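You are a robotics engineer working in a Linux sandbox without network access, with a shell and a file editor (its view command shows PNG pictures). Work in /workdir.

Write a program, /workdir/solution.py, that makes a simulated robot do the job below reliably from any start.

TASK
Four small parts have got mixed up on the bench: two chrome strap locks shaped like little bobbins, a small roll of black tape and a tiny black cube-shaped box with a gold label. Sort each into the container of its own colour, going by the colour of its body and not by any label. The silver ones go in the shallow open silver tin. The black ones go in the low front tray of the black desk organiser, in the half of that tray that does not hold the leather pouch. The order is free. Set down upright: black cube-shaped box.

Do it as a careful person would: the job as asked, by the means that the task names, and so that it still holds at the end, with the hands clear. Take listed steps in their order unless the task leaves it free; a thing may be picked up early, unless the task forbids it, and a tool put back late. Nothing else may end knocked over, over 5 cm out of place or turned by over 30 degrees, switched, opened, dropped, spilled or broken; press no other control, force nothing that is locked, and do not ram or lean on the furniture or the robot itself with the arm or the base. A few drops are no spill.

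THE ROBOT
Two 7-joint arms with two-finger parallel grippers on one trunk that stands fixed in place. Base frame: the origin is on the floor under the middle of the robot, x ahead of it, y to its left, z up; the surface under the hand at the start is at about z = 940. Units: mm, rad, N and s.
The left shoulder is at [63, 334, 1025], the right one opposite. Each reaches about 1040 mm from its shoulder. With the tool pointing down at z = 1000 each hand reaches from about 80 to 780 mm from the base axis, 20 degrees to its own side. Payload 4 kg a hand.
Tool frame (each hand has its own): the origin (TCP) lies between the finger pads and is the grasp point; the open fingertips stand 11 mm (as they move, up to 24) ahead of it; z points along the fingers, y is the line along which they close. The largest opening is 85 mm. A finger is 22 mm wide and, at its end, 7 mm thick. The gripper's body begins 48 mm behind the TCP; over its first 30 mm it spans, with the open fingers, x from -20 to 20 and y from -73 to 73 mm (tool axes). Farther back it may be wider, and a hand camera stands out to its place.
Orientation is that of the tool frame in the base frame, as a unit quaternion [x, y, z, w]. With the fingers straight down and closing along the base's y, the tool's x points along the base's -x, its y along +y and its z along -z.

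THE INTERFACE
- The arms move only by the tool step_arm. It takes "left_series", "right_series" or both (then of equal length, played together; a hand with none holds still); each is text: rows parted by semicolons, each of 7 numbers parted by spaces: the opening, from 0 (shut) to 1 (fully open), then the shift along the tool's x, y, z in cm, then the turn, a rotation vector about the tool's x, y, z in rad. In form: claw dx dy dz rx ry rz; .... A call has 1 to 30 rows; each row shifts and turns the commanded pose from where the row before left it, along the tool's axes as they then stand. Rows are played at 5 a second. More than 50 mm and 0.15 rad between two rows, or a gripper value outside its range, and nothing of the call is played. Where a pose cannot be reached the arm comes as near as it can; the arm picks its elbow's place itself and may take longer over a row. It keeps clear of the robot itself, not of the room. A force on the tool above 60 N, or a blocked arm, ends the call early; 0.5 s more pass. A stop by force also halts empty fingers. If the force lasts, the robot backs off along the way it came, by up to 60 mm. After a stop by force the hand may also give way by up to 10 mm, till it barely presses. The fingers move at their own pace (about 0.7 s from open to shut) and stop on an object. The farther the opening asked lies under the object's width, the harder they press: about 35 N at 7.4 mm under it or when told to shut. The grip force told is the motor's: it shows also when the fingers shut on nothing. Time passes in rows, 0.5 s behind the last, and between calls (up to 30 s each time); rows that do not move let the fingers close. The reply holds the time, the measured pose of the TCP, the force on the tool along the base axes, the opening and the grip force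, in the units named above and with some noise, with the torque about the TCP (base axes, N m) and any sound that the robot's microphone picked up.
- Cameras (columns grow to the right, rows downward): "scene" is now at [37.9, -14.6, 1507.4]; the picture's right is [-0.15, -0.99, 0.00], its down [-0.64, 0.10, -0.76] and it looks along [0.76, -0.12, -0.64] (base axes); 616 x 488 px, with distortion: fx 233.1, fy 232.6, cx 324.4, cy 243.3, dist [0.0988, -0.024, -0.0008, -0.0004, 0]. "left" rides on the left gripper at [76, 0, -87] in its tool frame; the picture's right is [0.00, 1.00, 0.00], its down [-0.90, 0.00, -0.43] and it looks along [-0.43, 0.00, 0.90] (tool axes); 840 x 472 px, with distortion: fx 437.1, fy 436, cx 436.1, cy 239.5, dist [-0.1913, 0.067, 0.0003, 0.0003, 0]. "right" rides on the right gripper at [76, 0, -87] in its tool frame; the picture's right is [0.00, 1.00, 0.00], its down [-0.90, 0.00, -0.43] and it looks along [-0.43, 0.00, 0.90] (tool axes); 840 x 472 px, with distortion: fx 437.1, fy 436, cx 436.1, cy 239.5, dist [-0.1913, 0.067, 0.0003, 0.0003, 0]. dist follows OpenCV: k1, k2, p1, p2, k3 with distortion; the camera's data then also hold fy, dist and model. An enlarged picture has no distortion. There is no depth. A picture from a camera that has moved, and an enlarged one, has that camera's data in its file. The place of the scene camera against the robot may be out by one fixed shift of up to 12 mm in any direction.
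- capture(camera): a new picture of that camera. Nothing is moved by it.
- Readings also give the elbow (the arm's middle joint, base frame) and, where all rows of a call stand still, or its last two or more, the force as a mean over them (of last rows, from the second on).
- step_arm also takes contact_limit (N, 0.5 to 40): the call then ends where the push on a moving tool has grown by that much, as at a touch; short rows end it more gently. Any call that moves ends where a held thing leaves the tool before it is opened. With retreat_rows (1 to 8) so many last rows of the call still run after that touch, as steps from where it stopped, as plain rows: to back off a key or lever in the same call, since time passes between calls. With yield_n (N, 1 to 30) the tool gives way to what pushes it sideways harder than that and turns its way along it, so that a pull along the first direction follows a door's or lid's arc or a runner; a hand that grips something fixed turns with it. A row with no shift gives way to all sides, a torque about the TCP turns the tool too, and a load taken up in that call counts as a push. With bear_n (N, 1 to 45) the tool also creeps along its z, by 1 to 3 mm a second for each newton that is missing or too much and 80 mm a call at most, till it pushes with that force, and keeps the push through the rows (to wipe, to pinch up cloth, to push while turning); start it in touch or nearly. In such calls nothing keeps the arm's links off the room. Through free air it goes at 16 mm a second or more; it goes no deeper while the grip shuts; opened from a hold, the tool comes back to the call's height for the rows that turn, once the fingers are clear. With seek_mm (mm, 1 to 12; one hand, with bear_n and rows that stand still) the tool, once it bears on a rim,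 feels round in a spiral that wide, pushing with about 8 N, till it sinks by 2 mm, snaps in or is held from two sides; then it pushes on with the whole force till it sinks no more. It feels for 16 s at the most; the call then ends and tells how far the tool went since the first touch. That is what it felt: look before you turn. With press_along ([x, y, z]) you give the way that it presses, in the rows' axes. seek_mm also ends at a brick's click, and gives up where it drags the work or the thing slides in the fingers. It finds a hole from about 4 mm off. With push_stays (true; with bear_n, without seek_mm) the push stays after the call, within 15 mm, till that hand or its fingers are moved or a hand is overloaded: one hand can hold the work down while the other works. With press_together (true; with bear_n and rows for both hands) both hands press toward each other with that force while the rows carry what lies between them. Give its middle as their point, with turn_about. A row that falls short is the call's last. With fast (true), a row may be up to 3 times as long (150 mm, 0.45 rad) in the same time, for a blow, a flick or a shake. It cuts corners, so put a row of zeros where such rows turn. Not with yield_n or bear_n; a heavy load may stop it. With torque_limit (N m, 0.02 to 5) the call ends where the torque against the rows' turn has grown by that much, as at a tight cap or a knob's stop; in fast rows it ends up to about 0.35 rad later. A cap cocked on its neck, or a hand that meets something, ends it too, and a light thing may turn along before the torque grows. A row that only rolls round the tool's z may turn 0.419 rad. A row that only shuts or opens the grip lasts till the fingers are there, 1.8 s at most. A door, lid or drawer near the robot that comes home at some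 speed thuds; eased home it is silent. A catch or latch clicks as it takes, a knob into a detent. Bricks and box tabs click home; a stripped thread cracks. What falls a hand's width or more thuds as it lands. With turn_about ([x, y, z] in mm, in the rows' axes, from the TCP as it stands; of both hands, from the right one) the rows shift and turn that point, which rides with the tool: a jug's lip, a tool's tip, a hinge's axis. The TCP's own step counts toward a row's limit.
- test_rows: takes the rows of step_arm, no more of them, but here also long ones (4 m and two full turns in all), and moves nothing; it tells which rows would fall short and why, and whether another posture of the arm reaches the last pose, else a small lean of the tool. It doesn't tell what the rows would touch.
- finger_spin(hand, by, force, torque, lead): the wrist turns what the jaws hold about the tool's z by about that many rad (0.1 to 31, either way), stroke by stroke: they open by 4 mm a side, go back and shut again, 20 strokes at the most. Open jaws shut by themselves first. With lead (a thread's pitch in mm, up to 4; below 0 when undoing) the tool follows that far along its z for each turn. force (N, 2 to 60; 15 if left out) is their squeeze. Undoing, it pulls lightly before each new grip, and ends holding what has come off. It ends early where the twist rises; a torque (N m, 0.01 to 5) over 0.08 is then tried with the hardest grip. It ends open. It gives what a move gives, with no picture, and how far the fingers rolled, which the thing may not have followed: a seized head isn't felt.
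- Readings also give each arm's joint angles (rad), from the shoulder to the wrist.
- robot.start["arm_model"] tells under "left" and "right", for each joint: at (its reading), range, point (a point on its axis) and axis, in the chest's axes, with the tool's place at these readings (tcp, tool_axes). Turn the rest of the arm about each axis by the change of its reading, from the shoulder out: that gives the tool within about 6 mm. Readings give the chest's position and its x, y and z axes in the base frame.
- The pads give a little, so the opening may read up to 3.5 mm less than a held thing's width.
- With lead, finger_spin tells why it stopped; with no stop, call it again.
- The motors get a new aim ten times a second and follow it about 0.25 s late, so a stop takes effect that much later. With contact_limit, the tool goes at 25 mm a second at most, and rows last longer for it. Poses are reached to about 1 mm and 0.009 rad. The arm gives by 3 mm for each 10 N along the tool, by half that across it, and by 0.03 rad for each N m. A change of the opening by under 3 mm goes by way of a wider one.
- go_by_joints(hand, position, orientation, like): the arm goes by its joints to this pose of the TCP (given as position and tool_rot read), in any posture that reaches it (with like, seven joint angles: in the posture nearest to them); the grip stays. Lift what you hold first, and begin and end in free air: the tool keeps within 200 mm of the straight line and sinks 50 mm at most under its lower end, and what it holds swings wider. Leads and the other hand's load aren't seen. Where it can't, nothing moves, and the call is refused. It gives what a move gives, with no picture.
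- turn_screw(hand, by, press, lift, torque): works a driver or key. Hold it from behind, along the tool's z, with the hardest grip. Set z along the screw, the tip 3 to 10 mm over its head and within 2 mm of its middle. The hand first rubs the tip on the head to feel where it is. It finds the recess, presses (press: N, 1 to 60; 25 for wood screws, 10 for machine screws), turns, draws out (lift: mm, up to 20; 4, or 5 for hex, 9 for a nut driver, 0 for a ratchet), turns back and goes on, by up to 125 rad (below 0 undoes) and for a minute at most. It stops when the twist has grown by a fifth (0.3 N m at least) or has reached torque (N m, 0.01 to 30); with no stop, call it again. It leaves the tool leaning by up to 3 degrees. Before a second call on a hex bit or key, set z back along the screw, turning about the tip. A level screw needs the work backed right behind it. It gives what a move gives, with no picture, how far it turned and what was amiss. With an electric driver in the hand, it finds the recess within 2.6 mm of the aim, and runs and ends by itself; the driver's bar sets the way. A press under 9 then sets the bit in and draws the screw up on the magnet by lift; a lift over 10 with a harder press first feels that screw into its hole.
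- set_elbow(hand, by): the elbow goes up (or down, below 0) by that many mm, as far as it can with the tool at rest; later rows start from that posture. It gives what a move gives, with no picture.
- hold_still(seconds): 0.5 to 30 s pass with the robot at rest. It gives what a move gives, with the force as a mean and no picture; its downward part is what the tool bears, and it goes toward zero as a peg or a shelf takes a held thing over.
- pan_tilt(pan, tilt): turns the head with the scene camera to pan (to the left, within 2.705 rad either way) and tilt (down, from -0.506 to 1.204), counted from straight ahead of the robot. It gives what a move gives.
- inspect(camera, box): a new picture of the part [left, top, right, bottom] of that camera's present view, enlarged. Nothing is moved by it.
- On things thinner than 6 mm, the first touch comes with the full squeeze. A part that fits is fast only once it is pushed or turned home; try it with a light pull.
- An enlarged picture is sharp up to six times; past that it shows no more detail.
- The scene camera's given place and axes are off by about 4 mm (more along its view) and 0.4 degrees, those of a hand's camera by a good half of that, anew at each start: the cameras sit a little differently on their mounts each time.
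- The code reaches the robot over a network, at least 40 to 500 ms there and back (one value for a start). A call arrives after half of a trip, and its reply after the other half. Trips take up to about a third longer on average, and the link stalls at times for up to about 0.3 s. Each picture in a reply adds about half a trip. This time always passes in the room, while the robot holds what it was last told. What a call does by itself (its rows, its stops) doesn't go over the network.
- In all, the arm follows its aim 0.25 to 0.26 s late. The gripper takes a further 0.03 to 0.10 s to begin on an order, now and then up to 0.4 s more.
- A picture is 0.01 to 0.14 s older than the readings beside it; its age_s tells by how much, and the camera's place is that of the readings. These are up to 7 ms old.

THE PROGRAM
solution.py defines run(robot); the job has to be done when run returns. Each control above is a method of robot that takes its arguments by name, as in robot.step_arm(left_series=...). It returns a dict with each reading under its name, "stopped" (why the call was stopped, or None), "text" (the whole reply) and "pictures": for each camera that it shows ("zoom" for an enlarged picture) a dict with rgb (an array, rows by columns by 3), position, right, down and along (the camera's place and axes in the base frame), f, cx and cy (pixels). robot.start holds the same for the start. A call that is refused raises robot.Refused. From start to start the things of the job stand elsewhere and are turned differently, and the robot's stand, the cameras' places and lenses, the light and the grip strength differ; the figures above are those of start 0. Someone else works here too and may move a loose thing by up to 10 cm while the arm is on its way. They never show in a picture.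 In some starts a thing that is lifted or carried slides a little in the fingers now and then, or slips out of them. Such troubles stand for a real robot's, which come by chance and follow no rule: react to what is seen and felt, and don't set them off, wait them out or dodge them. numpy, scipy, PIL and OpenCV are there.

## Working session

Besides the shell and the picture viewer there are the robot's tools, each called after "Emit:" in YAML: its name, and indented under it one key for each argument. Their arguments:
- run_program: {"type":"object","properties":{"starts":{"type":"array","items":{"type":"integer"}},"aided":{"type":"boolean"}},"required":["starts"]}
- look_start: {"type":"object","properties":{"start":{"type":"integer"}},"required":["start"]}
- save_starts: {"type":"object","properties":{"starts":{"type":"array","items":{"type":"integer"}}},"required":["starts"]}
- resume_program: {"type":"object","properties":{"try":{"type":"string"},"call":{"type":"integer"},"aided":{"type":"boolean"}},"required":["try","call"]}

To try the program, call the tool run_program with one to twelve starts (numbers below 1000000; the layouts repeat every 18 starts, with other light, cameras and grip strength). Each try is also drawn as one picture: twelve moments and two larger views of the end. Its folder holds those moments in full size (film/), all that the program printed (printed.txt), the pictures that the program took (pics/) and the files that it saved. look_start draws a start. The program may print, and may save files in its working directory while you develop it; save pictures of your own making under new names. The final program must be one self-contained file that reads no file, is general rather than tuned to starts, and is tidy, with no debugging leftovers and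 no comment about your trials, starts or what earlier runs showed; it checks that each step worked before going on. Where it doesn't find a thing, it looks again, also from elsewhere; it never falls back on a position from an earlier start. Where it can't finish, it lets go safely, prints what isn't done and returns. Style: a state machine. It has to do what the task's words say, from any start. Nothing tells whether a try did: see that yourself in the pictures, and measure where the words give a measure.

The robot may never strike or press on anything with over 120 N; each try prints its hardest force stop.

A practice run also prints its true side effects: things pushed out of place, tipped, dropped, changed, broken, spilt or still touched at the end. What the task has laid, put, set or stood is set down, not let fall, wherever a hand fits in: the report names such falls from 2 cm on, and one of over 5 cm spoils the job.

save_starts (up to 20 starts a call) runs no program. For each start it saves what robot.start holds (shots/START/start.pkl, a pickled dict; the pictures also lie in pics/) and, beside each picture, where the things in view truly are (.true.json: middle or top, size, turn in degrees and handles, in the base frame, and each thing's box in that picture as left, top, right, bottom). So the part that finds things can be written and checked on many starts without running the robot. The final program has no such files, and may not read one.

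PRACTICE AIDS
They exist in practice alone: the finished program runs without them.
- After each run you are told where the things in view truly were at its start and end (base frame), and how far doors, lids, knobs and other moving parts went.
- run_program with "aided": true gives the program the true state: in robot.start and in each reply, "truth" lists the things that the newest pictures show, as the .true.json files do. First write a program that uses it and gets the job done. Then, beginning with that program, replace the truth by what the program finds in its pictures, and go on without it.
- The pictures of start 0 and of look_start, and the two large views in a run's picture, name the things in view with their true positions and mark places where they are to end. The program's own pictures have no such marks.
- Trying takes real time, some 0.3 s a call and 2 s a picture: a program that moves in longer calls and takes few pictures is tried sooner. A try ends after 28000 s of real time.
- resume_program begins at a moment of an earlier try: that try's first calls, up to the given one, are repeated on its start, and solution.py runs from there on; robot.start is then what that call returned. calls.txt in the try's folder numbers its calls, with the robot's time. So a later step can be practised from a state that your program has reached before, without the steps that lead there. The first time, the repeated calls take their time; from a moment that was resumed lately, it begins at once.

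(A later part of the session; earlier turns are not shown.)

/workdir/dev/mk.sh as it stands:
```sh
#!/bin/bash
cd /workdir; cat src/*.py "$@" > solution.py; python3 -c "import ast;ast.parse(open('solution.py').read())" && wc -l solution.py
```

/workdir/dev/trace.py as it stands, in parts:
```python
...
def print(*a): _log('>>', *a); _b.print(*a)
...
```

Emit:
run_program:
  starts: [213,221,225,226]

```text
start 213: the program ran to its end; ended at 296 s after 169 calls; force stops 0; side effects: none; picture: runs/044_start213/film.png
truly, at the start (base frame, mm): chrome strap lock middle [439.0, -156.0, 952.0], turned 11.0 degrees; pick tin middle [818.0, -269.0, 950.0], turned 103.0 degrees; chrome strap lock middle [471.0, -299.0, 952.0], turned -176.0 degrees; roll of black tape middle [355.0, -359.0, 949.0], turned 20.0 degrees; organiser front tray top [816.0, 210.0, 944.0], turned 0.0 degrees; black shim box middle [520.0, -270.0, 959.0], turned 0.0 degrees; second string fine tuner middle [470.0, 82.0, 1010.0], turned to -0.0 degrees (shut -900.0, open 900.0); first string fine tuner middle [481.0, 81.0, 1011.0], turned to -0.0 degrees (shut -900.0, open 900.0); third string fine tuner middle [460.0, 84.0, 1010.0], turned to -0.0 degrees (shut -900.0, open 900.0); fourth string fine tuner middle [449.0, 85.0, 1010.0], turned to -0.0 degrees (shut -900.0, open 900.0); fifth string fine tuner middle [439.0, 86.0, 1010.0], turned to -0.0 degrees (shut -900.0, open 900.0); sixth string fine tuner middle [428.0, 87.0, 1010.0], turned to -0.0 degrees (shut -900.0, open 900.0); seventh string fine tuner middle [418.0, 88.0, 1011.0], turned to -0.0 degrees (shut -900.0, open 900.0); floating bridge middle [451.0, 107.0, 1002.0], turned to 0.0 degrees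 (shut 0.0, open 11.0); tremolo arm middle [556.0, 122.0, 1040.0], turned to 0.1 degrees (shut 0.0, open -100.0); guitar volume knob middle [535.0, 114.0, 1009.0], turned to 0.0 degrees (shut 0.0, open 300.0)
truly, at the end (base frame, mm): chrome strap lock middle [815.0, -252.0, 956.0], turned -43.0 degrees; pick tin middle [818.0, -269.0, 950.0], turned 103.0 degrees; chrome strap lock middle [821.0, -286.0, 956.0], turned -176.0 degrees; roll of black tape middle [815.0, 249.0, 957.0], turned 28.0 degrees; organiser front tray top [816.0, 210.0, 944.0], turned 0.0 degrees; black shim box middle [814.0, 191.0, 967.0], turned 0.0 degrees; third string middle [486.0, 443.0, 1055.0], slid to -0.0 (shut 0.0, open 3.0); high b string middle [494.0, 442.0, 1055.0], slid to -0.0 (shut 0.0, open 3.0); fourth string middle [477.0, 443.0, 1055.0], slid to -0.0 (shut 0.0, open 3.0); high e string middle [503.0, 441.0, 1055.0], slid to -0.0 (shut 0.0, open 3.0); fifth string middle [468.0, 444.0, 1055.0], slid to -0.0 (shut 0.0, open 3.0); low e string middle [460.0, 444.0, 1055.0], slid to -0.0 (shut 0.0, open 3.0); low b string middle [451.0, 445.0, 1055.0], slid to -0.0 (shut 0.0, open 3.0); electric guitar middle [477.0, 496.0, 1024.0], turned -4.0 degrees; rubber work mat middle [494.0, 341.0, 941.0], turned 0.0 degrees; tremolo arm middle [556.0, 122.0, 1040.0], turned to 0.1 degrees (shut 0.0, open -100.0)
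truly, parts that move: second string fine tuner turns from -900 (shut) to 900 (open) degrees: -0 at the start, -0 to -0 on the way, -0 at the end; first string fine tuner turns from -900 (shut) to 900 (open) degrees: -0 at the start, -0 to -0 on the way, -0 at the end; third string fine tuner turns from -900 (shut) to 900 (open) degrees: -0 at the start, -0 to -0 on the way, -0 at the end; fourth string fine tuner turns from -900 (shut) to 900 (open) degrees: -0 at the start, -0 to -0 on the way, -0 at the end; fifth string fine tuner turns from -900 (shut) to 900 (open) degrees: -0 at the start, -0 to -0 on the way, -0 at the end; sixth string fine tuner turns from -900 (shut) to 900 (open) degrees: -0 at the start, -0 to -0 on the way, -0 at the end; seventh string fine tuner turns from -900 (shut) to 900 (open) degrees: -0 at the start, -0 to -0 on the way, -0 at the end; floating bridge turns from 0 (shut) to 11 (open) degrees: 0 at the start, 0 to 0 on the way, 0 at the end
plan strap lock ('right', None, array([ 435., -155.,  940.]))
The strap lock is not where it was seen.
plan strap lock ('right', 'tin', array([ 816., -251.,  944.]))
Setback in CARRY: stopped in row 7 (right hand): the held thing left the tool; the commanded pose is now the measured one
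plan strap lock ('right', 'tin', array([ 816., -251.,  944.]))
plan strap lock ('right', None, array([ 405., -245.,  940.]))
plan strap lock ('right', 'tin', array([ 823., -286.,  944.]))
The strap lock does not show in the tin.
plan roll of tape ('left', None, array([ 360., -320.,  940.]))
plan roll of tape ('left', None, array([ 360., -260.,  940.]))
plan roll of tape ('left', 'organiser', array([817., 247., 948.]))
plan box ('left', None, array([ 465., -245.,  940.]))
plan box ('left', 'organiser', array([818., 191., 948.]))
All four parts are in their containers.

start 221: the program ran to its end; ended at 215 s after 128 calls; force stops 0; side effects: none; picture: runs/044_start221/film.png
truly, at the start (base frame, mm): chrome strap lock middle [495.0, -188.0, 952.0], turned -95.0 degrees; pick tin middle [655.0, -64.0, 950.0], turned -1.0 degrees; chrome strap lock middle [337.0, -290.0, 952.0], turned 140.0 degrees; roll of black tape middle [232.0, -307.0, 949.0], turned 30.0 degrees; organiser front tray top [716.0, 260.0, 944.0], turned 0.0 degrees; black shim box middle [420.0, -220.0, 959.0], turned 0.0 degrees; guitar tone knob middle [469.0, 118.0, 1004.0], turned to 300.0 degrees (shut 0.0, open 300.0); tremolo arm middle [456.0, 172.0, 1040.0], turned to 0.1 degrees (shut 0.0, open -100.0); first string fine tuner middle [381.0, 131.0, 1011.0], turned to -0.0 degrees (shut -900.0, open 900.0); second string fine tuner middle [370.0, 132.0, 1010.0], turned to -0.0 degrees (shut -900.0, open 900.0); guitar volume knob middle [435.0, 164.0, 1009.0], turned to 0.0 degrees (shut 0.0, open 300.0); third string fine tuner middle [360.0, 134.0, 1010.0], turned to -0.0 degrees (shut -900.0, open 900.0); fourth string fine tuner middle [349.0, 135.0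, 1010.0], turned to -0.0 degrees (shut -900.0, open 900.0); fifth string fine tuner middle [339.0, 136.0, 1010.0], turned to -0.0 degrees (shut -900.0, open 900.0); pickup switch middle [463.0, 192.0, 1014.0], turned to 30.0 degrees (shut -30.0, open 30.0); black shim box lid middle [420.0, -220.0, 981.0], turned 0.0 degrees
truly, at the end (base frame, mm): chrome strap lock middle [636.0, -64.0, 956.0], turned -127.0 degrees; pick tin middle [655.0, -64.0, 950.0], turned -1.0 degrees; chrome strap lock middle [671.0, -62.0, 956.0], turned 156.0 degrees; roll of black tape middle [715.0, 297.0, 957.0], turned 62.0 degrees; organiser front tray top [716.0, 260.0, 944.0], turned 0.0 degrees; black shim box middle [719.0, 239.0, 967.0], turned 0.0 degrees; tremolo arm middle [456.0, 172.0, 1040.0], turned to 0.1 degrees (shut 0.0, open -100.0); high e string middle [403.0, 491.0, 1055.0], slid to -0.0 (shut 0.0, open 3.0); pickup switch middle [463.0, 192.0, 1014.0], turned to 30.0 degrees (shut -30.0, open 30.0); high b string middle [394.0, 492.0, 1055.0], slid to -0.0 (shut 0.0, open 3.0); third string middle [386.0, 493.0, 1055.0], slid to -0.0 (shut 0.0, open 3.0); electric guitar middle [377.0, 546.0, 1024.0], turned -4.0 degrees; fifth string middle [368.0, 494.0, 1055.0], slid to -0.0 (shut 0.0, open 3.0); low e string middle [360.0, 494.0, 1055.0], slid to -0.0 (shut 0.0, open 3.0); low b string middle [351.0, 495.0, 1055.0], slid to -0.0 (shut 0.0, open 3.0); guitar volume knob middle [435.0, 164.0, 1009.0], turned to 0.0 degrees (shut 0.0, open 300.0)
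truly, parts that move: guitar tone knob turns from 0 (shut) to 300 (open) degrees: 300 at the start, 300 to 300 on the way, 300 at the end; tremolo arm turns from 0 (shut) to -100 (open) degrees: 0.1 at the start, 0.1 to 0.1 on the way, 0.1 at the end; first string fine tuner turns from -900 (shut) to 900 (open) degrees: -0 at the start, -0 to -0 on the way, -0 at the end; second string fine tuner turns from -900 (shut) to 900 (open) degrees: -0 at the start, -0 to -0 on the way, -0 at the end; guitar volume knob turns from 0 (shut) to 300 (open) degrees: 0 at the start, 0 to 0 on the way, 0 at the end; third string fine tuner turns from -900 (shut) to 900 (open) degrees: -0 at the start, -0 to -0 on the way, -0 at the end; fourth string fine tuner turns from -900 (shut) to 900 (open) degrees: -0 at the start, -0 to -0 on the way, -0 at the end; fifth string fine tuner turns from -900 (shut) to 900 (open) degrees: -0 at the start, -0 to -0 on the way, -0 at the end
plan strap lock ('right', None, array([ 360., -125.,  940.]))
The strap lock is not where it was seen.
plan strap lock ('right', 'tin', array([636., -65., 944.]))
plan strap lock ('right', None, array([ 360., -320.,  940.]))
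plan strap lock ('right', 'tin', array([672., -63., 944.]))
plan roll of tape ('left', None, array([ 300., -230.,  940.]))
Setback in APPROACH: the left arm fell short
plan roll of tape ('left', 'organiser', array([718., 296., 948.]))
plan box ('left', None, array([ 420., -215.,  940.]))
plan box ('left', 'organiser', array([720., 240., 948.]))
All four parts are in their containers.

start 225: the program ran to its end; ended at 245 s after 126 calls; force stops 0; side effects: none; picture: runs/044_start225/film.png
truly, at the start (base frame, mm): chrome strap lock middle [287.0, -179.0, 952.0], turned 143.0 degrees; pick tin middle [355.0, -91.0, 950.0], turned 28.0 degrees; chrome strap lock middle [301.0, -363.0, 952.0], turned -50.0 degrees; roll of black tape middle [215.0, -171.0, 949.0], turned 2.0 degrees; organiser front tray top [716.0, 260.0, 944.0], turned 0.0 degrees; black shim box middle [420.0, -220.0, 959.0], turned 0.0 degrees; first string fine tuner middle [381.0, 131.0, 1011.0], turned to -0.0 degrees (shut -900.0, open 900.0); second string fine tuner middle [370.0, 132.0, 1010.0], turned to -0.0 degrees (shut -900.0, open 900.0); third string fine tuner middle [360.0, 134.0, 1010.0], turned to -0.0 degrees (shut -900.0, open 900.0); fourth string fine tuner middle [349.0, 135.0, 1010.0], turned to -0.0 degrees (shut -900.0, open 900.0); fifth string fine tuner middle [339.0, 136.0, 1010.0], turned to -0.0 degrees (shut -900.0, open 900.0); black shim box lid middle [420.0, -220.0, 981.0], turned 0.0 degrees; sixth string fine tuner middle [328.0, 137.0, 1010.0], turned to -0.0 degrees (shut -900.0, open 900.0); tremolo arm middle [456.0, 172.0, 1040.0], turned to 0.1 degrees (shut 0.0, open -100.0); seventh string fine tuner middle [318.0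, 138.0, 1011.0], turned to -0.0 degrees (shut -900.0, open 900.0); floating bridge middle [351.0, 157.0, 1002.0], turned to 0.0 degrees (shut 0.0, open 11.0)
truly, at the end (base frame, mm): chrome strap lock middle [368.0, -82.0, 956.0], turned 166.0 degrees; pick tin middle [355.0, -91.0, 950.0], turned 28.0 degrees; chrome strap lock middle [338.0, -98.0, 956.0], turned 14.0 degrees; roll of black tape middle [714.0, 296.0, 957.0], turned -9.0 degrees; organiser front tray top [716.0, 260.0, 944.0], turned 0.0 degrees; black shim box middle [716.0, 240.0, 967.0], turned 0.0 degrees; tremolo arm middle [456.0, 172.0, 1040.0], turned to 0.1 degrees (shut 0.0, open -100.0); high e string middle [403.0, 491.0, 1055.0], slid to -0.0 (shut 0.0, open 3.0); high b string middle [394.0, 492.0, 1055.0], slid to -0.0 (shut 0.0, open 3.0); pickup switch middle [463.0, 192.0, 1014.0], turned to 30.0 degrees (shut -30.0, open 30.0); third string middle [386.0, 493.0, 1055.0], slid to -0.0 (shut 0.0, open 3.0); fourth string middle [377.0, 493.0, 1055.0], slid to -0.0 (shut 0.0, open 3.0); electric guitar middle [377.0, 546.0, 1024.0], turned -4.0 degrees; fifth string middle [368.0, 494.0, 1055.0], slid to -0.0 (shut 0.0, open 3.0); low e string middle [360.0, 494.0, 1055.0], slid to -0.0 (shut 0.0, open 3.0); low b string middle [351.0, 495.0, 1055.0], slid to -0.0 (shut 0.0, open 3.0)
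truly, parts that move: first string fine tuner turns from -900 (shut) to 900 (open) degrees: -0 at the start, -0 to -0 on the way, -0 at the end; second string fine tuner turns from -900 (shut) to 900 (open) degrees: -0 at the start, -0 to -0 on the way, -0 at the end; third string fine tuner turns from -900 (shut) to 900 (open) degrees: -0 at the start, -0 to -0 on the way, -0 at the end; fourth string fine tuner turns from -900 (shut) to 900 (open) degrees: -0 at the start, -0 to -0 on the way, -0 at the end; fifth string fine tuner turns from -900 (shut) to 900 (open) degrees: -0 at the start, -0 to -0 on the way, -0 at the end; sixth string fine tuner turns from -900 (shut) to 900 (open) degrees: -0 at the start, -0 to -0 on the way, -0 at the end; tremolo arm turns from 0 (shut) to -100 (open) degrees: 0.1 at the start, 0.1 to 0.1 on the way, 0.1 at the end; seventh string fine tuner turns from -900 (shut) to 900 (open) degrees: -0 at the start, -0 to -0 on the way, -0 at the end
plan strap lock ('right', None, array([ 300., -320.,  940.]))
plan strap lock ('right', 'tin', array([339., -97., 944.]))
plan strap lock ('right', None, array([ 315., -245.,  940.]))
plan strap lock ('right', 'tin', array([370., -82., 944.]))
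plan roll of tape ('left', None, array([ 300., -215.,  940.]))
plan roll of tape ('left', 'organiser', array([718., 294., 948.]))
plan box ('left', None, array([ 420., -215.,  940.]))
plan box ('left', 'organiser', array([720., 238., 948.]))
All four parts are in their containers.

start 226: the program ran to its end; ended at 266 s after 137 calls; force stops 0; side effects: none; picture: runs/044_start226/film.png
truly, at the start (base frame, mm): chrome strap lock middle [556.0, -17.0, 952.0], turned -10.0 degrees; pick tin middle [706.0, 11.0, 950.0], turned 54.0 degrees; chrome strap lock middle [234.0, -140.0, 952.0], turned 171.0 degrees; roll of black tape middle [316.0, -222.0, 949.0], turned 147.0 degrees; organiser front tray top [766.0, 310.0, 944.0], turned 0.0 degrees; black shim box middle [470.0, -170.0, 959.0], turned 0.0 degrees; seventh string fine tuner middle [368.0, 188.0, 1011.0], turned to -0.0 degrees (shut -900.0, open 900.0); sixth string fine tuner middle [378.0, 187.0, 1010.0], turned to -0.0 degrees (shut -900.0, open 900.0); fifth string fine tuner middle [389.0, 186.0, 1010.0], turned to -0.0 degrees (shut -900.0, open 900.0); fourth string fine tuner middle [399.0, 185.0, 1010.0], turned to -0.0 degrees (shut -900.0, open 900.0); third string fine tuner middle [410.0, 184.0, 1010.0], turned to -0.0 degrees (shut -900.0, open 900.0); second string fine tuner middle [420.0, 182.0, 1010.0], turned to -0.0 degrees (shut -900.0, open 900.0); first string fine tuner middle [431.0, 181.0, 1011.0], turned to -0.0 degrees (shut -900.0, open 900.0); floating bridge middle [401.0, 207.0, 1002.0], turned to 0.0 degrees (shut 0.0, open 11.0); strap button middle [393.0, 108.0, 966.0], turned to -0.0 degrees (shut 0.0, open 360.0); tremolo arm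 middle [506.0, 222.0, 1040.0], turned to 0.1 degrees (shut 0.0, open -100.0)
truly, at the end (base frame, mm): chrome strap lock middle [696.0, -4.0, 956.0], turned 5.0 degrees; pick tin middle [706.0, 10.0, 950.0], turned 54.0 degrees; chrome strap lock middle [718.0, 23.0, 956.0], turned 172.0 degrees; roll of black tape middle [765.0, 348.0, 957.0], turned 148.0 degrees; organiser front tray top [766.0, 310.0, 944.0], turned 0.0 degrees; black shim box middle [768.0, 288.0, 967.0], turned 0.0 degrees; tremolo arm middle [506.0, 222.0, 1040.0], turned to 0.1 degrees (shut 0.0, open -100.0); electric guitar middle [427.0, 596.0, 1024.0], turned -4.0 degrees; guitar volume knob middle [485.0, 214.0, 1009.0], turned to 0.0 degrees (shut 0.0, open 300.0); floating bridge middle [401.0, 207.0, 1002.0], turned to 0.0 degrees (shut 0.0, open 11.0); high e string middle [453.0, 541.0, 1055.0], slid to -0.0 (shut 0.0, open 3.0); guitar tone knob middle [519.0, 168.0, 1004.0], turned to 300.0 degrees (shut 0.0, open 300.0); high b string middle [444.0, 542.0, 1055.0], slid to -0.0 (shut 0.0, open 3.0); third string middle [436.0, 543.0, 1055.0], slid to -0.0 (shut 0.0, open 3.0); fourth string middle [427.0, 543.0, 1055.0], slid to -0.0 (shut 0.0, open 3.0); fifth string middle [418.0, 544.0, 1055.0], slid to -0.0 (shut 0.0, open 3.0)
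truly, parts that move: seventh string fine tuner turns from -900 (shut) to 900 (open) degrees: -0 at the start, -0 to -0 on the way, -0 at the end; sixth string fine tuner turns from -900 (shut) to 900 (open) degrees: -0 at the start, -0 to -0 on the way, -0 at the end; fifth string fine tuner turns from -900 (shut) to 900 (open) degrees: -0 at the start, -0 to -0 on the way, -0 at the end; fourth string fine tuner turns from -900 (shut) to 900 (open) degrees: -0 at the start, -0 to -0 on the way, -0 at the end; third string fine tuner turns from -900 (shut) to 900 (open) degrees: -0 at the start, -0 to -0 on the way, -0 at the end; second string fine tuner turns from -900 (shut) to 900 (open) degrees: -0 at the start, -0 to -0 on the way, -0 at the end; first string fine tuner turns from -900 (shut) to 900 (open) degrees: -0 at the start, -0 to -0 on the way, -0 at the end; floating bridge turns from 0 (shut) to 11 (open) degrees: 0 at the start, 0 to 0 on the way, 0 at the end
plan strap lock ('right', None, array([ 345., -110.,  940.]))
plan strap lock ('right', 'tin', array([695.,  -5., 944.]))
plan strap lock ('right', None, array([300., -95., 940.]))
Setback in GRASP: the fingers missed the strap lock
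plan strap lock ('right', 'tin', array([715.,  23., 944.]))
plan roll of tape ('left', None, array([ 315., -230.,  940.]))
plan roll of tape ('left', 'organiser', array([768., 343., 948.]))
plan box ('left', None, array([ 465., -170.,  940.]))
plan box ('left', 'organiser', array([770., 287., 948.]))
All four parts are in their containers.
```

```bash
cd /workdir; dev/mk.sh; md5sum solution.py dev/final_043.py; grep -n -B22 -A14 "fingers missed" runs/044_start226/log.txt | cut -c1-190
```

```text
1344 solution.py
265f1e7a2b2257af9086191f4a5ea435  solution.py
265f1e7a2b2257af9086191f4a5ea435  dev/final_043.py
63-    move right t=75.8 goal [689  -6 993] y15 l16 at [689  -6 992] y15 l16 w 11.4 g 19.1 F [0.2, 0.5, 0.1] q [0.52 0.82 0.06 0.81 0.02 1.23 2.92] 
64-    move right t=78.7 goal [689  -6 967] y15 l16 at [689  -6 978] y15 l16 w 11.4 g 18.8 F [0.0, -0.4, 0.6] q [0.52 0.83 0.06 0.85 0.02 1.19 2.91] stopped in row 10 (right hand): the force
65-    grip right t=79.9 goal (20.4,) at [689  -6 978] y15 l16 w 20.9 g 0.1 F [-0.4, -0.7, 0.1] q [0.52 0.83 0.06 0.85 0.02 1.19 2.91] 
66-    move right t=82.0 goal [ 689   -6 1004] y15 l16 at [ 688   -6 1004] y15 l16 w 20.9 g 0.0 F [-0.1, 0.4, -0.6] q [0.52 0.83 0.06 0.76 0.02 1.28 2.9 ] 
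67-VERIFY
68-    move right t=83.4 goal [ 675  -10 1052] y15 l16 at [ 675  -10 1052] y15 l16 w 85.3 g 0.0 F [0.2, 0.2, -0.7] q [0.52 0.79 0.05 0.69 0.03 1.4  2.9 ] 
69-    look #13
70-  -> strap lock(lying) 0.73 [695.8  -5.4 944. ] 17 True tin tin 0.65 [705.4   9.  940. ] 56
71-CHOOSE
72->> plan strap lock ('right', None, array([300., -95., 940.]))
73-   right None strap lock 0.63 [ 233.5 -143.2  940. ] 0 grasp [ 234 -143  973] y0 l0 release [300 -95 973] y0 l0
74-APPROACH
75-    move right t=89.7 goal [ 234 -143 1048] y0 l0 at [ 233 -142 1046] y-0 l-0 w 39.5 g 0.1 F [0.0, -0.4, 0.7] q [ 0.64 -0.1  -0.16  1.96 -0.02  1.3   2.34] 
76-    look #14
77-    move right t=91.8 goal [ 234 -142 1003] y0 l0 at [ 232 -141 1002] y0 l-0 w 39.5 g 0.1 F [-0.1, 0.5, 0.2] q [ 0.64 -0.06 -0.18  2.07 -0.01  1.14  2.33] 
78-    look #15
79-   right None strap lock 0.56 [ 232.8 -140.9  940. ] 0 grasp [ 233 -141  973] y0 l0 release [300 -95 973] y0 l0
80-GRASP
81-    move right t=94.7 goal [ 233 -141  973] y0 l0 at [ 233 -143  974] y-0 l-0 w 39.5 g 0.0 F [-0.4, -0.5, -0.6] q [ 0.64 -0.03 -0.18  2.14 -0.01  1.03  2.33] 
82-    move right t=95.7 goal [ 233 -141  973] y0 l0 at [ 233 -141  973] y-0 l-0 w 39.5 g 0.1 F [-0.2, -0.1, 0.1] q [ 0.64 -0.02 -0.18  2.14 -0.01  1.02  2.33] 
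83-    grip right t=97.2 goal (2,) at [ 233 -141  973] y-0 l-0 w 1.7 g 0.1 F [0.0, -0.1, -1.2] q [ 0.64 -0.02 -0.18  2.14 -0.01  1.02  2.33] 
84-    grip right t=98.6 goal (40,) at [ 233 -141  973] y-0 l-0 w 40.3 g 0.0 F [-0.6, 0.1, 0.8] q [ 0.64 -0.02 -0.18  2.14 -0.01  1.02  2.33] 
85:>> Setback in GRASP: the fingers missed the strap lock
86-RECOVER
87-    grip right t=99.7 goal (40.0,) at [ 233 -141  973] y-0 l-0 w 40.3 g 0.2 F [-0.7, -1.0, 0.2] q [ 0.64 -0.02 -0.18  2.14 -0.01  1.02  2.33] 
88-    move right t=101.9 goal [ 233 -141 1133] y-0 l-0 at [ 234 -140 1132] y0 l-0 w 40.3 g 0.1 F [-0.2, 1.1, -0.6] q [ 0.63 -0.13 -0.16  1.7  -0.02  1.57  2.35] 
89-    grip right t=103.5 goal (85.0,) at [ 233 -140 1132] y-0 l-0 w 85.1 g 0.1 F [-0.2, 0.3, 0.2] q [ 0.63 -0.13 -0.16  1.7  -0.02  1.57  2.35] 
90-    swing right t=106.3 goal [ 420 -300 1150] y-15 l0 at [ 420 -301 1150] y-15 l-0 w 85.1 g 0.0 F [-0.1, -0.2, -0.4] q [ 0.1   0.11  0.03  1.41 -0.01  1.62  2.81] 
91-SEARCH
92-    move right t=108.9 goal [ 233 -141 1110] y34 l0 at [ 233 -140 1110] y34 l-0 w 85.1 g 0.0 F [-0.9, -0.2, 0.9] q [ 0.43 -0.13 -0.34  1.76 -0.04  1.5   2.96] 
93-    look #16
94-    move right t=112.7 goal [ 287 -124 1110] y28 l0 at [ 287 -123 1110] y28 l-0 w 85.1 g 0.1 F [-1.3, -0.1, 1.0] q [ 0.41 -0.   -0.32  1.66  0.    1.49  2.9 ] 
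95-    look #17
96-    move right t=115.8 goal [ 287 -124 1110] y-12 l0 at [ 288 -124 1108] y-12 l-0 w 85.1 g 0.0 F [0.5, -0.5, -0.4] q [ 0.41 -0.   -0.32  1.66  0.    1.49  2.21] 
97-    look #18
98-    move right t=118.9 goal [ 287 -124 1110] y-52 l0 at [ 286 -124 1109] y-52 l0 w 85.1 g 0.0 F [0.2, 0.2, 1.1] q [ 0.4  -0.   -0.33  1.66  0.    1.49  1.5 ] 
99-    look #19
```

```bash
cd /workdir; sed -n 99,112p runs/044_start226/log.txt | cut -c1-170; ls runs/044_start226/pics | sed -n 1,60p | grep png | tr '\n' ' '; python3 - <<'E'
import glob
from PIL import Image
fs=sorted(glob.glob('/workdir/runs/044_start226/pics/*_right.png'))
print(len(fs),[f[-13:] for f in fs])
E
```

```text
    look #19
  -> strap lock 0.62 [ 288.8 -122.9  940. ] 0 False tin tin 0.65 [705.4   9.  940. ] 56
CHOOSE
>> plan strap lock ('right', 'tin', array([715.,  23., 944.]))
   right tin strap lock 0.62 [ 288.8 -122.9  940. ] 0 grasp [ 282 -125  975] y15 l16 release [708  21 979] y15 l16
APPROACH
    move right t=123.8 goal [ 262 -130 1047] y15 l16 at [ 260 -131 1049] y15 l16 w 40.2 g 0.0 F [0.0, 0.9, 0.4] q [ 0.56 -0.22 -0.33  2.06  0.11  1.06  2.48] 
    look #20
    move right t=125.9 goal [ 274 -127 1004] y15 l16 at [ 272 -126 1004] y15 l16 w 40.2 g 0.1 F [-1.1, 0.3, -0.1] q [ 0.55 -0.14 -0.34  2.16  0.16  0.89  2.42] 
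    look #21
   right tin strap lock 0.55 [ 287.5 -123.2  940. ] 0 grasp [ 281 -125  975] y15 l16 release [708  21 979] y15 l16
GRASP
    move right t=128.8 goal [ 281 -125  975] y15 l16 at [ 281 -125  974] y15 l16 w 40.2 g 0.0 F [-0.1, -0.2, -0.2] q [ 0.54 -0.08 -0.35  2.22  0.2   0.77  2.38] 
    grip right t=130.2 goal (2,) at [ 281 -125  974] y15 l16 w 11.8 g 18.9 F [-0.1, 0.6, 0.6] q [ 0.54 -0.08 -0.35  2.22  0.2   0.77  2.38] 
000_left.png 000_right.png 000_scene.png 002_left.png 005_left.png 008_right.png 011_right.png 013_right.png 016_right.png 019_right.png 021_right.png 034_right.png 037_right.png 043_right.png 046_right.png 053_right.png 057_right.png 059_right.png 072_right.png 074_right.png 077_right.png 079_right.png 082_right.png 084_right.png 090_right.png 092_right.png 099_right.png 105_left.png 107_left.png 120_left.png 23 ['000_right.png', '008_right.png', '011_right.png', '013_right.png', '016_right.png', '019_right.png', '021_right.png', '034_right.png', '037_right.png', '043_right.png', '046_right.png', '053_right.png', '057_right.png', '059_right.png', '072_right.png', '074_right.png', '077_right.png', '079_right.png', '082_right.png', '084_right.png', '090_right.png', '092_right.png', '099_right.png']
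```

```bash
cd /workdir; python3 - <<'E'
from PIL import Image
a,b=[Image.open(f'/workdir/runs/044_start226/pics/{n}_right.png') for n in ('059','072')]
im=Image.new('RGB',(1260,354)); im.paste(a.resize((630,354)),(0,0)); im.paste(b.resize((630,354)),(630,0)); im.save('/tmp/p226.png')
E
```

```text
(no output)
```

View /tmp/p226.png

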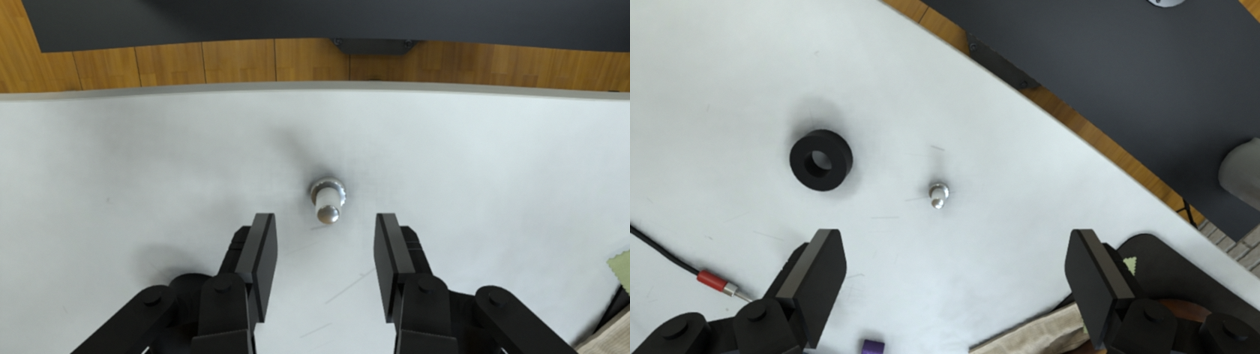

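Emit:
run_program:
  starts: [227,228,229,230,231,232,233,234,235,236,237,238]

```text
start 227: the program ran to its end; ended at 244 s after 115 calls; force stops 0; side effects: none; picture: runs/045_start227/film.png
truly, at the start (base frame, mm): chrome strap lock middle [577.0, -47.0, 952.0], turned 122.0 degrees; pick tin middle [658.0, -55.0, 950.0], turned 63.0 degrees; chrome strap lock middle [271.0, -205.0, 952.0], turned 16.0 degrees; roll of black tape middle [260.0, -92.0, 949.0], turned -12.0 degrees; organiser front tray top [766.0, 260.0, 944.0], turned 0.0 degrees; black shim box middle [470.0, -220.0, 959.0], turned 0.0 degrees; seventh string fine tuner middle [368.0, 138.0, 1011.0], turned to -0.0 degrees (shut -900.0, open 900.0); sixth string fine tuner middle [378.0, 137.0, 1010.0], turned to -0.0 degrees (shut -900.0, open 900.0); fifth string fine tuner middle [389.0, 136.0, 1010.0], turned to -0.0 degrees (shut -900.0, open 900.0); fourth string fine tuner middle [399.0, 135.0, 1010.0], turned to -0.0 degrees (shut -900.0, open 900.0); third string fine tuner middle [410.0, 134.0, 1010.0], turned to -0.0 degrees (shut -900.0, open 900.0); second string fine tuner middle [420.0, 132.0, 1010.0], turned to -0.0 degrees (shut -900.0, open 900.0); floating bridge middle [401.0, 157.0, 1002.0], turned to 0.0 degrees (shut 0.0, open 11.0); first string fine tuner middle [431.0, 131.0, 1011.0], turned to -0.0 degrees (shut -900.0, open 900.0); tremolo arm middle [506.0, 172.0, 1040.0], turned to 0.1 degrees (shut 0.0, open -100.0); guitar volume knob middle [485.0, 164.0, 1009.0], turned to 0.0 degrees (shut 0.0, open 300.0)
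truly, at the end (base frame, mm): chrome strap lock middle [650.0, -65.0, 956.0], turned 104.0 degrees; pick tin middle [658.0, -55.0, 950.0], turned 63.0 degrees; chrome strap lock middle [664.0, -43.0, 956.0], turned 16.0 degrees; roll of black tape middle [768.0, 301.0, 957.0], turned -29.0 degrees; organiser front tray top [766.0, 260.0, 944.0], turned 0.0 degrees; black shim box middle [766.0, 241.0, 967.0], turned -1.0 degrees; high e string middle [453.0, 491.0, 1055.0], slid to -0.0 (shut 0.0, open 3.0); high b string middle [444.0, 492.0, 1055.0], slid to -0.0 (shut 0.0, open 3.0); electric guitar middle [427.0, 546.0, 1024.0], turned -4.0 degrees; third string middle [436.0, 493.0, 1055.0], slid to -0.0 (shut 0.0, open 3.0); fourth string middle [427.0, 493.0, 1055.0], slid to -0.0 (shut 0.0, open 3.0); tremolo arm middle [506.0, 172.0, 1040.0], turned to 0.1 degrees (shut 0.0, open -100.0); fifth string middle [418.0, 494.0, 1055.0], slid to -0.0 (shut 0.0, open 3.0); low e string middle [410.0, 494.0, 1055.0], slid to -0.0 (shut 0.0, open 3.0); low b string middle [401.0, 495.0, 1055.0], slid to -0.0 (shut 0.0, open 3.0); guitar volume knob middle [485.0, 164.0, 1009.0], turned to 0.0 degrees (shut 0.0, open 300.0)
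truly, parts that move: seventh string fine tuner turns from -900 (shut) to 900 (open) degrees: -0 at the start, -0 to -0 on the way, -0 at the end; sixth string fine tuner turns from -900 (shut) to 900 (open) degrees: -0 at the start, -0 to -0 on the way, -0 at the end; fifth string fine tuner turns from -900 (shut) to 900 (open) degrees: -0 at the start, -0 to -0 on the way, -0 at the end; fourth string fine tuner turns from -900 (shut) to 900 (open) degrees: -0 at the start, -0 to -0 on the way, -0 at the end; third string fine tuner turns from -900 (shut) to 900 (open) degrees: -0 at the start, -0 to -0 on the way, -0 at the end; second string fine tuner turns from -900 (shut) to 900 (open) degrees: -0 at the start, -0 to -0 on the way, -0 at the end; floating bridge turns from 0 (shut) to 11 (open) degrees: 0 at the start, 0 to 0 on the way, 0 at the end; first string fine tuner turns from -900 (shut) to 900 (open) degrees: -0 at the start, -0 to -0 on the way, -0 at the end
The strap lock is not where it was seen.
The strap lock is not where it was seen.
All four parts are in their containers.

start 228: the program ran to its end; ended at 190 s after 100 calls; force stops 0; side effects: none; picture: runs/045_start228/film.png
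truly, at the start (base frame, mm): chrome strap lock middle [302.0, -96.0, 952.0], turned 20.0 degrees; pick tin middle [699.0, -64.0, 950.0], turned 11.0 degrees; chrome strap lock middle [366.0, -86.0, 952.0], turned 25.0 degrees; roll of black tape middle [300.0, -181.0, 949.0], turned -89.0 degrees; black shim box middle [520.0, -220.0, 959.0], turned 0.0 degrees; seventh string fine tuner middle [418.0, 138.0, 1011.0], turned to -0.0 degrees (shut -900.0, open 900.0); sixth string fine tuner middle [428.0, 137.0, 1010.0], turned to -0.0 degrees (shut -900.0, open 900.0); fifth string fine tuner middle [439.0, 136.0, 1010.0], turned to -0.0 degrees (shut -900.0, open 900.0); fourth string fine tuner middle [449.0, 135.0, 1010.0], turned to -0.0 degrees (shut -900.0, open 900.0); third string fine tuner middle [460.0, 134.0, 1010.0], turned to -0.0 degrees (shut -900.0, open 900.0); floating bridge middle [451.0, 157.0, 1002.0], turned to 0.0 degrees (shut 0.0, open 11.0); second string fine tuner middle [470.0, 132.0, 1010.0], turned to -0.0 degrees (shut -900.0, open 900.0); first string fine tuner middle [481.0, 131.0, 1011.0], turned to -0.0 degrees (shut -900.0, open 900.0); black shim box lid middle [520.0, -220.0, 981.0], turned 0.0 degrees; strap button middle [443.0, 58.0, 966.0], turned to -0.0 degrees (shut 0.0, open 360.0); strap button screw middle [443.0, 56.0, 965.0], turned to 0.0 degrees (shut 0.0, open 720.0)
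truly, at the end (base frame, mm): chrome strap lock middle [688.0, -67.0, 952.0], turned 78.0 degrees; pick tin middle [699.0, -64.0, 950.0], turned 11.0 degrees; chrome strap lock middle [714.0, -60.0, 956.0], turned 24.0 degrees; roll of black tape middle [817.0, 298.0, 957.0], turned -85.0 degrees; organiser front tray top [816.0, 260.0, 944.0], turned 0.0 degrees; black shim box middle [815.0, 240.0, 967.0], turned 0.0 degrees; electric guitar middle [477.0, 546.0, 1024.0], turned -4.0 degrees; high b string middle [494.0, 492.0, 1055.0], slid to -0.0 (shut 0.0, open 3.0); third string middle [486.0, 493.0, 1055.0], slid to -0.0 (shut 0.0, open 3.0); high e string middle [503.0, 491.0, 1055.0], slid to -0.0 (shut 0.0, open 3.0); fourth string middle [477.0, 493.0, 1055.0], slid to -0.0 (shut 0.0, open 3.0); fifth string middle [468.0, 494.0, 1055.0], slid to -0.0 (shut 0.0, open 3.0); low e string middle [460.0, 494.0, 1055.0], slid to -0.0 (shut 0.0, open 3.0); low b string middle [451.0, 495.0, 1055.0], slid to -0.0 (shut 0.0, open 3.0); tremolo arm middle [556.0, 172.0, 1040.0], turned to 0.1 degrees (shut 0.0, open -100.0); guitar volume knob middle [535.0, 164.0, 1009.0], turned to 0.0 degrees (shut 0.0, open 300.0)
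truly, parts that move: seventh string fine tuner turns from -900 (shut) to 900 (open) degrees: -0 at the start, -0 to -0 on the way, -0 at the end; sixth string fine tuner turns from -900 (shut) to 900 (open) degrees: -0 at the start, -0 to -0 on the way, -0 at the end; fifth string fine tuner turns from -900 (shut) to 900 (open) degrees: -0 at the start, -0 to -0 on the way, -0 at the end; fourth string fine tuner turns from -900 (shut) to 900 (open) degrees: -0 at the start, -0 to -0 on the way, -0 at the end; third string fine tuner turns from -900 (shut) to 900 (open) degrees: -0 at the start, -0 to -0 on the way, -0 at the end; floating bridge turns from 0 (shut) to 11 (open) degrees: 0 at the start, 0 to 0 on the way, 0 at the end; second string fine tuner turns from -900 (shut) to 900 (open) degrees: -0 at the start, -0 to -0 on the way, -0 at the end; first string fine tuner turns from -900 (shut) to 900 (open) degrees: -0 at the start, -0 to -0 on the way, -0 at the end
Setback in GRASP: the strap lock has slipped out
All four parts are in their containers.

start 229: the program ran to its end; ended at 170 s after 91 calls; force stops 0; side effects: none; picture: runs/045_start229/film.png
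truly, at the start (base frame, mm): chrome strap lock middle [508.0, 34.0, 952.0], turned 116.0 degrees; pick tin middle [692.0, -1.0, 950.0], turned -42.0 degrees; chrome strap lock middle [430.0, -177.0, 952.0], turned -104.0 degrees; roll of black tape middle [318.0, -187.0, 949.0], turned -64.0 degrees; organiser front tray top [766.0, 310.0, 944.0], turned 0.0 degrees; black shim box middle [470.0, -170.0, 959.0], turned 0.0 degrees; seventh string fine tuner middle [368.0, 188.0, 1011.0], turned to -0.0 degrees (shut -900.0, open 900.0); sixth string fine tuner middle [378.0, 187.0, 1010.0], turned to -0.0 degrees (shut -900.0, open 900.0); fifth string fine tuner middle [389.0, 186.0, 1010.0], turned to -0.0 degrees (shut -900.0, open 900.0); fourth string fine tuner middle [399.0, 185.0, 1010.0], turned to -0.0 degrees (shut -900.0, open 900.0); third string fine tuner middle [410.0, 184.0, 1010.0], turned to -0.0 degrees (shut -900.0, open 900.0); second string fine tuner middle [420.0, 182.0, 1010.0], turned to -0.0 degrees (shut -900.0, open 900.0); first string fine tuner middle [431.0, 181.0, 1011.0], turned to -0.0 degrees (shut -900.0, open 900.0); floating bridge middle [401.0, 207.0, 1002.0], turned to 0.0 degrees (shut 0.0, open 11.0); strap button middle [393.0, 108.0, 966.0], turned to -0.0 degrees (shut 0.0, open 360.0); tremolo arm middle [506.0, 222.0, 1040.0], turned to 0.1 degrees (shut 0.0, open -100.0)
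truly, at the end (base frame, mm): chrome strap lock middle [704.0, -12.0, 956.0], turned 179.0 degrees; pick tin middle [692.0, -1.0, 950.0], turned -42.0 degrees; chrome strap lock middle [678.0, 13.0, 956.0], turned -100.0 degrees; roll of black tape middle [763.0, 346.0, 957.0], turned -63.0 degrees; organiser front tray top [766.0, 310.0, 944.0], turned 0.0 degrees; black shim box middle [763.0, 287.0, 967.0], turned 0.0 degrees; tremolo arm middle [506.0, 222.0, 1040.0], turned to 0.1 degrees (shut 0.0, open -100.0); pickup switch middle [513.0, 242.0, 1014.0], turned to 30.0 degrees (shut -30.0, open 30.0); electric guitar middle [427.0, 596.0, 1024.0], turned -4.0 degrees; guitar volume knob middle [485.0, 214.0, 1009.0], turned to 0.0 degrees (shut 0.0, open 300.0); floating bridge middle [401.0, 207.0, 1002.0], turned to 0.0 degrees (shut 0.0, open 11.0); high e string middle [453.0, 541.0, 1055.0], slid to -0.0 (shut 0.0, open 3.0); fourth string fine tuner middle [399.0, 185.0, 1010.0], turned to -0.0 degrees (shut -900.0, open 900.0); high b string middle [444.0, 542.0, 1055.0], slid to -0.0 (shut 0.0, open 3.0); third string middle [436.0, 543.0, 1055.0], slid to -0.0 (shut 0.0, open 3.0); fifth string fine tuner middle [389.0, 186.0, 1010.0], turned to -0.0 degrees (shut -900.0, open 900.0)
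truly, parts that move: seventh string fine tuner turns from -900 (shut) to 900 (open) degrees: -0 at the start, -0 to -0 on the way, -0 at the end; sixth string fine tuner turns from -900 (shut) to 900 (open) degrees: -0 at the start, -0 to -0 on the way, -0 at the end; fifth string fine tuner turns from -900 (shut) to 900 (open) degrees: -0 at the start, -0 to -0 on the way, -0 at the end; fourth string fine tuner turns from -900 (shut) to 900 (open) degrees: -0 at the start, -0 to -0 on the way, -0 at the end; third string fine tuner turns from -900 (shut) to 900 (open) degrees: -0 at the start, -0 to -0 on the way, -0 at the end; second string fine tuner turns from -900 (shut) to 900 (open) degrees: -0 at the start, -0 to -0 on the way, -0 at the end; first string fine tuner turns from -900 (shut) to 900 (open) degrees: -0 at the start, -0 to -0 on the way, -0 at the end; floating bridge turns from 0 (shut) to 11 (open) degrees: 0 at the start, 0 to 0 on the way, 0 at the end
The strap lock is not where it was seen.
All four parts are in their containers.

start 230: the program ran to its end; ended at 181 s after 81 calls; force stops 0; side effects: none; picture: runs/045_start230/film.png
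truly, at the start (base frame, mm): chrome strap lock middle [403.0, -239.0, 952.0], turned -163.0 degrees; pick tin middle [663.0, -77.0, 950.0], turned 0.0 degrees; chrome strap lock middle [195.0, -139.0, 952.0], turned -59.0 degrees; roll of black tape middle [373.0, -96.0, 949.0], turned -141.0 degrees; organiser front tray top [766.0, 260.0, 944.0], turned 0.0 degrees; black shim box middle [470.0, -220.0, 959.0], turned 0.0 degrees; seventh string fine tuner middle [368.0, 138.0, 1011.0], turned to -0.0 degrees (shut -900.0, open 900.0); sixth string fine tuner middle [378.0, 137.0, 1010.0], turned to -0.0 degrees (shut -900.0, open 900.0); fifth string fine tuner middle [389.0, 136.0, 1010.0], turned to -0.0 degrees (shut -900.0, open 900.0); fourth string fine tuner middle [399.0, 135.0, 1010.0], turned to -0.0 degrees (shut -900.0, open 900.0); third string fine tuner middle [410.0, 134.0, 1010.0], turned to -0.0 degrees (shut -900.0, open 900.0); second string fine tuner middle [420.0, 132.0, 1010.0], turned to -0.0 degrees (shut -900.0, open 900.0); first string fine tuner middle [431.0, 131.0, 1011.0], turned to -0.0 degrees (shut -900.0, open 900.0); black shim box lid middle [470.0, -220.0, 981.0], turned 0.0 degrees; floating bridge middle [401.0, 157.0, 1002.0], turned to 0.0 degrees (shut 0.0, open 11.0); tremolo arm middle [506.0, 172.0, 1040.0], turned to 0.1 degrees (shut 0.0, open -100.0)
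truly, at the end (base frame, mm): chrome strap lock middle [678.0, -77.0, 956.0], turned -164.0 degrees; pick tin middle [663.0, -77.0, 950.0], turned 0.0 degrees; chrome strap lock middle [646.0, -79.0, 956.0], turned -59.0 degrees; roll of black tape middle [768.0, 298.0, 957.0], turned -141.0 degrees; organiser front tray top [766.0, 260.0, 944.0], turned 0.0 degrees; black shim box middle [769.0, 239.0, 967.0], turned 0.0 degrees; high e string middle [453.0, 491.0, 1055.0], slid to -0.0 (shut 0.0, open 3.0); electric guitar middle [427.0, 546.0, 1024.0], turned -4.0 degrees; high b string middle [444.0, 492.0, 1055.0], slid to -0.0 (shut 0.0, open 3.0); third string middle [436.0, 493.0, 1055.0], slid to -0.0 (shut 0.0, open 3.0); fourth string middle [427.0, 493.0, 1055.0], slid to -0.0 (shut 0.0, open 3.0); tremolo arm middle [506.0, 172.0, 1040.0], turned to 0.1 degrees (shut 0.0, open -100.0); fifth string middle [418.0, 494.0, 1055.0], slid to -0.0 (shut 0.0, open 3.0); low e string middle [410.0, 494.0, 1055.0], slid to -0.0 (shut 0.0, open 3.0); low b string middle [401.0, 495.0, 1055.0], slid to -0.0 (shut 0.0, open 3.0); guitar volume knob middle [485.0, 164.0, 1009.0], turned to 0.0 degrees (shut 0.0, open 300.0)
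truly, parts that move: seventh string fine tuner turns from -900 (shut) to 900 (open) degrees: -0 at the start, -0 to -0 on the way, -0 at the end; sixth string fine tuner turns from -900 (shut) to 900 (open) degrees: -0 at the start, -0 to -0 on the way, -0 at the end; fifth string fine tuner turns from -900 (shut) to 900 (open) degrees: -0 at the start, -0 to -0 on the way, -0 at the end; fourth string fine tuner turns from -900 (shut) to 900 (open) degrees: -0 at the start, -0 to -0 on the way, -0 at the end; third string fine tuner turns from -900 (shut) to 900 (open) degrees: -0 at the start, -0 to -0 on the way, -0 at the end; second string fine tuner turns from -900 (shut) to 900 (open) degrees: -0 at the start, -0 to -0 on the way, -0 at the end; first string fine tuner turns from -900 (shut) to 900 (open) degrees: -0 at the start, -0 to -0 on the way, -0 at the end; floating bridge turns from 0 (shut) to 11 (open) degrees: 0 at the start, 0 to 0 on the way, 0 at the end
All four parts are in their containers.

start 231: the program ran to its end; ended at 169 s after 79 calls; force stops 0; side effects: none; picture: runs/045_start231/film.png
truly, at the start (base frame, mm): chrome strap lock middle [439.0, -156.0, 952.0], turned 11.0 degrees; pick tin middle [818.0, -269.0, 950.0], turned 103.0 degrees; chrome strap lock middle [471.0, -299.0, 952.0], turned -176.0 degrees; roll of black tape middle [355.0, -359.0, 949.0], turned 20.0 degrees; organiser front tray top [816.0, 210.0, 944.0], turned 0.0 degrees; black shim box middle [520.0, -270.0, 959.0], turned 0.0 degrees; fourth string fine tuner middle [449.0, 85.0, 1010.0], turned to -0.0 degrees (shut -900.0, open 900.0); second string fine tuner middle [470.0, 82.0, 1010.0], turned to -0.0 degrees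 (shut -900.0, open 900.0); third string fine tuner middle [460.0, 84.0, 1010.0], turned to -0.0 degrees (shut -900.0, open 900.0); first string fine tuner middle [481.0, 81.0, 1011.0], turned to -0.0 degrees (shut -900.0, open 900.0); fifth string fine tuner middle [439.0, 86.0, 1010.0], turned to -0.0 degrees (shut -900.0, open 900.0); sixth string fine tuner middle [428.0, 87.0, 1010.0], turned to -0.0 degrees (shut -900.0, open 900.0); seventh string fine tuner middle [418.0, 88.0, 1011.0], turned to -0.0 degrees (shut -900.0, open 900.0); floating bridge middle [451.0, 107.0, 1002.0], turned to 0.0 degrees (shut 0.0, open 11.0); tremolo arm middle [556.0, 122.0, 1040.0], turned to 0.1 degrees (shut 0.0, open -100.0); guitar volume knob middle [535.0, 114.0, 1009.0], turned to 0.0 degrees (shut 0.0, open 300.0)
truly, at the end (base frame, mm): chrome strap lock middle [821.0, -287.0, 956.0], turned 11.0 degrees; pick tin middle [818.0, -269.0, 950.0], turned 103.0 degrees; chrome strap lock middle [814.0, -253.0, 956.0], turned -175.0 degrees; roll of black tape middle [818.0, 248.0, 957.0], turned 48.0 degrees; organiser front tray top [816.0, 210.0, 944.0], turned 0.0 degrees; black shim box middle [818.0, 191.0, 967.0], turned 0.0 degrees; third string middle [486.0, 443.0, 1055.0], slid to -0.0 (shut 0.0, open 3.0); high b string middle [494.0, 442.0, 1055.0], slid to -0.0 (shut 0.0, open 3.0); fourth string middle [477.0, 443.0, 1055.0], slid to -0.0 (shut 0.0, open 3.0); high e string middle [503.0, 441.0, 1055.0], slid to -0.0 (shut 0.0, open 3.0); fifth string middle [468.0, 444.0, 1055.0], slid to -0.0 (shut 0.0, open 3.0); low e string middle [460.0, 444.0, 1055.0], slid to -0.0 (shut 0.0, open 3.0); low b string middle [451.0, 445.0, 1055.0], slid to -0.0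 (shut 0.0, open 3.0); electric guitar middle [477.0, 496.0, 1024.0], turned -4.0 degrees; rubber work mat middle [494.0, 341.0, 941.0], turned 0.0 degrees; tremolo arm middle [556.0, 122.0, 1040.0], turned to 0.1 degrees (shut 0.0, open -100.0)
truly, parts that move: fourth string fine tuner turns from -900 (shut) to 900 (open) degrees: -0 at the start, -0 to -0 on the way, -0 at the end; second string fine tuner turns from -900 (shut) to 900 (open) degrees: -0 at the start, -0 to -0 on the way, -0 at the end; third string fine tuner turns from -900 (shut) to 900 (open) degrees: -0 at the start, -0 to -0 on the way, -0 at the end; first string fine tuner turns from -900 (shut) to 900 (open) degrees: -0 at the start, -0 to -0 on the way, -0 at the end; fifth string fine tuner turns from -900 (shut) to 900 (open) degrees: -0 at the start, -0 to -0 on the way, -0 at the end; sixth string fine tuner turns from -900 (shut) to 900 (open) degrees: -0 at the start, -0 to -0 on the way, -0 at the end; seventh string fine tuner turns from -900 (shut) to 900 (open) degrees: -0 at the start, -0 to -0 on the way, -0 at the end; floating bridge turns from 0 (shut) to 11 (open) degrees: 0 at the start, 0 to 0 on the way, 0 at the end
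All four parts are in their containers.

start 232: the program ran to its end; ended at 306 s after 135 calls; force stops 0; side effects: none; picture: runs/045_start232/film.png
truly, at the start (base frame, mm): chrome strap lock middle [346.0, -187.0, 952.0], turned 35.0 degrees; pick tin middle [828.0, -145.0, 950.0], turned -82.0 degrees; chrome strap lock middle [388.0, -321.0, 952.0], turned 41.0 degrees; roll of black tape middle [298.0, -110.0, 949.0], turned -92.0 degrees; organiser front tray top [816.0, 260.0, 944.0], turned 0.0 degrees; black shim box middle [520.0, -220.0, 959.0], turned 0.0 degrees; seventh string fine tuner middle [418.0, 138.0, 1011.0], turned to -0.0 degrees (shut -900.0, open 900.0); sixth string fine tuner middle [428.0, 137.0, 1010.0], turned to -0.0 degrees (shut -900.0, open 900.0); fifth string fine tuner middle [439.0, 136.0, 1010.0], turned to -0.0 degrees (shut -900.0, open 900.0); fourth string fine tuner middle [449.0, 135.0, 1010.0], turned to -0.0 degrees (shut -900.0, open 900.0); third string fine tuner middle [460.0, 134.0, 1010.0], turned to -0.0 degrees (shut -900.0, open 900.0); second string fine tuner middle [470.0, 132.0, 1010.0], turned to -0.0 degrees (shut -900.0, open 900.0); first string fine tuner middle [481.0, 131.0, 1011.0], turned to -0.0 degrees (shut -900.0, open 900.0); floating bridge middle [451.0, 157.0, 1002.0], turned to 0.0 degrees (shut 0.0, open 11.0); strap button middle [443.0, 58.0, 966.0], turned to -0.0 degrees (shut 0.0, open 360.0); black shim box lid middle [520.0, -220.0, 981.0], turned 0.0 degrees
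truly, at the end (base frame, mm): chrome strap lock middle [829.0, -130.0, 956.0], turned 99.0 degrees; pick tin middle [828.0, -145.0, 950.0], turned -82.0 degrees; chrome strap lock middle [830.0, -164.0, 956.0], turned 45.0 degrees; roll of black tape middle [816.0, 299.0, 957.0], turned -96.0 degrees; organiser front tray top [816.0, 260.0, 944.0], turned 0.0 degrees; black shim box middle [815.0, 240.0, 967.0], turned 0.0 degrees; electric guitar middle [477.0, 546.0, 1024.0], turned -4.0 degrees; high e string middle [503.0, 491.0, 1055.0], slid to -0.0 (shut 0.0, open 3.0); fourth string middle [477.0, 493.0, 1055.0], slid to -0.0 (shut 0.0, open 3.0); fifth string middle [468.0, 494.0, 1055.0], slid to -0.0 (shut 0.0, open 3.0); low e string middle [460.0, 494.0, 1055.0], slid to -0.0 (shut 0.0, open 3.0); low b string middle [451.0, 495.0, 1055.0], slid to -0.0 (shut 0.0, open 3.0); tremolo arm middle [556.0, 172.0, 1040.0], turned to 0.1 degrees (shut 0.0, open -100.0); guitar volume knob middle [535.0, 164.0, 1009.0], turned to 0.0 degrees (shut 0.0, open 300.0); floating bridge middle [451.0, 157.0, 1002.0], turned to 0.0 degrees (shut 0.0, open 11.0); rubber work mat middle [494.0, 391.0, 941.0], turned 0.0 degrees
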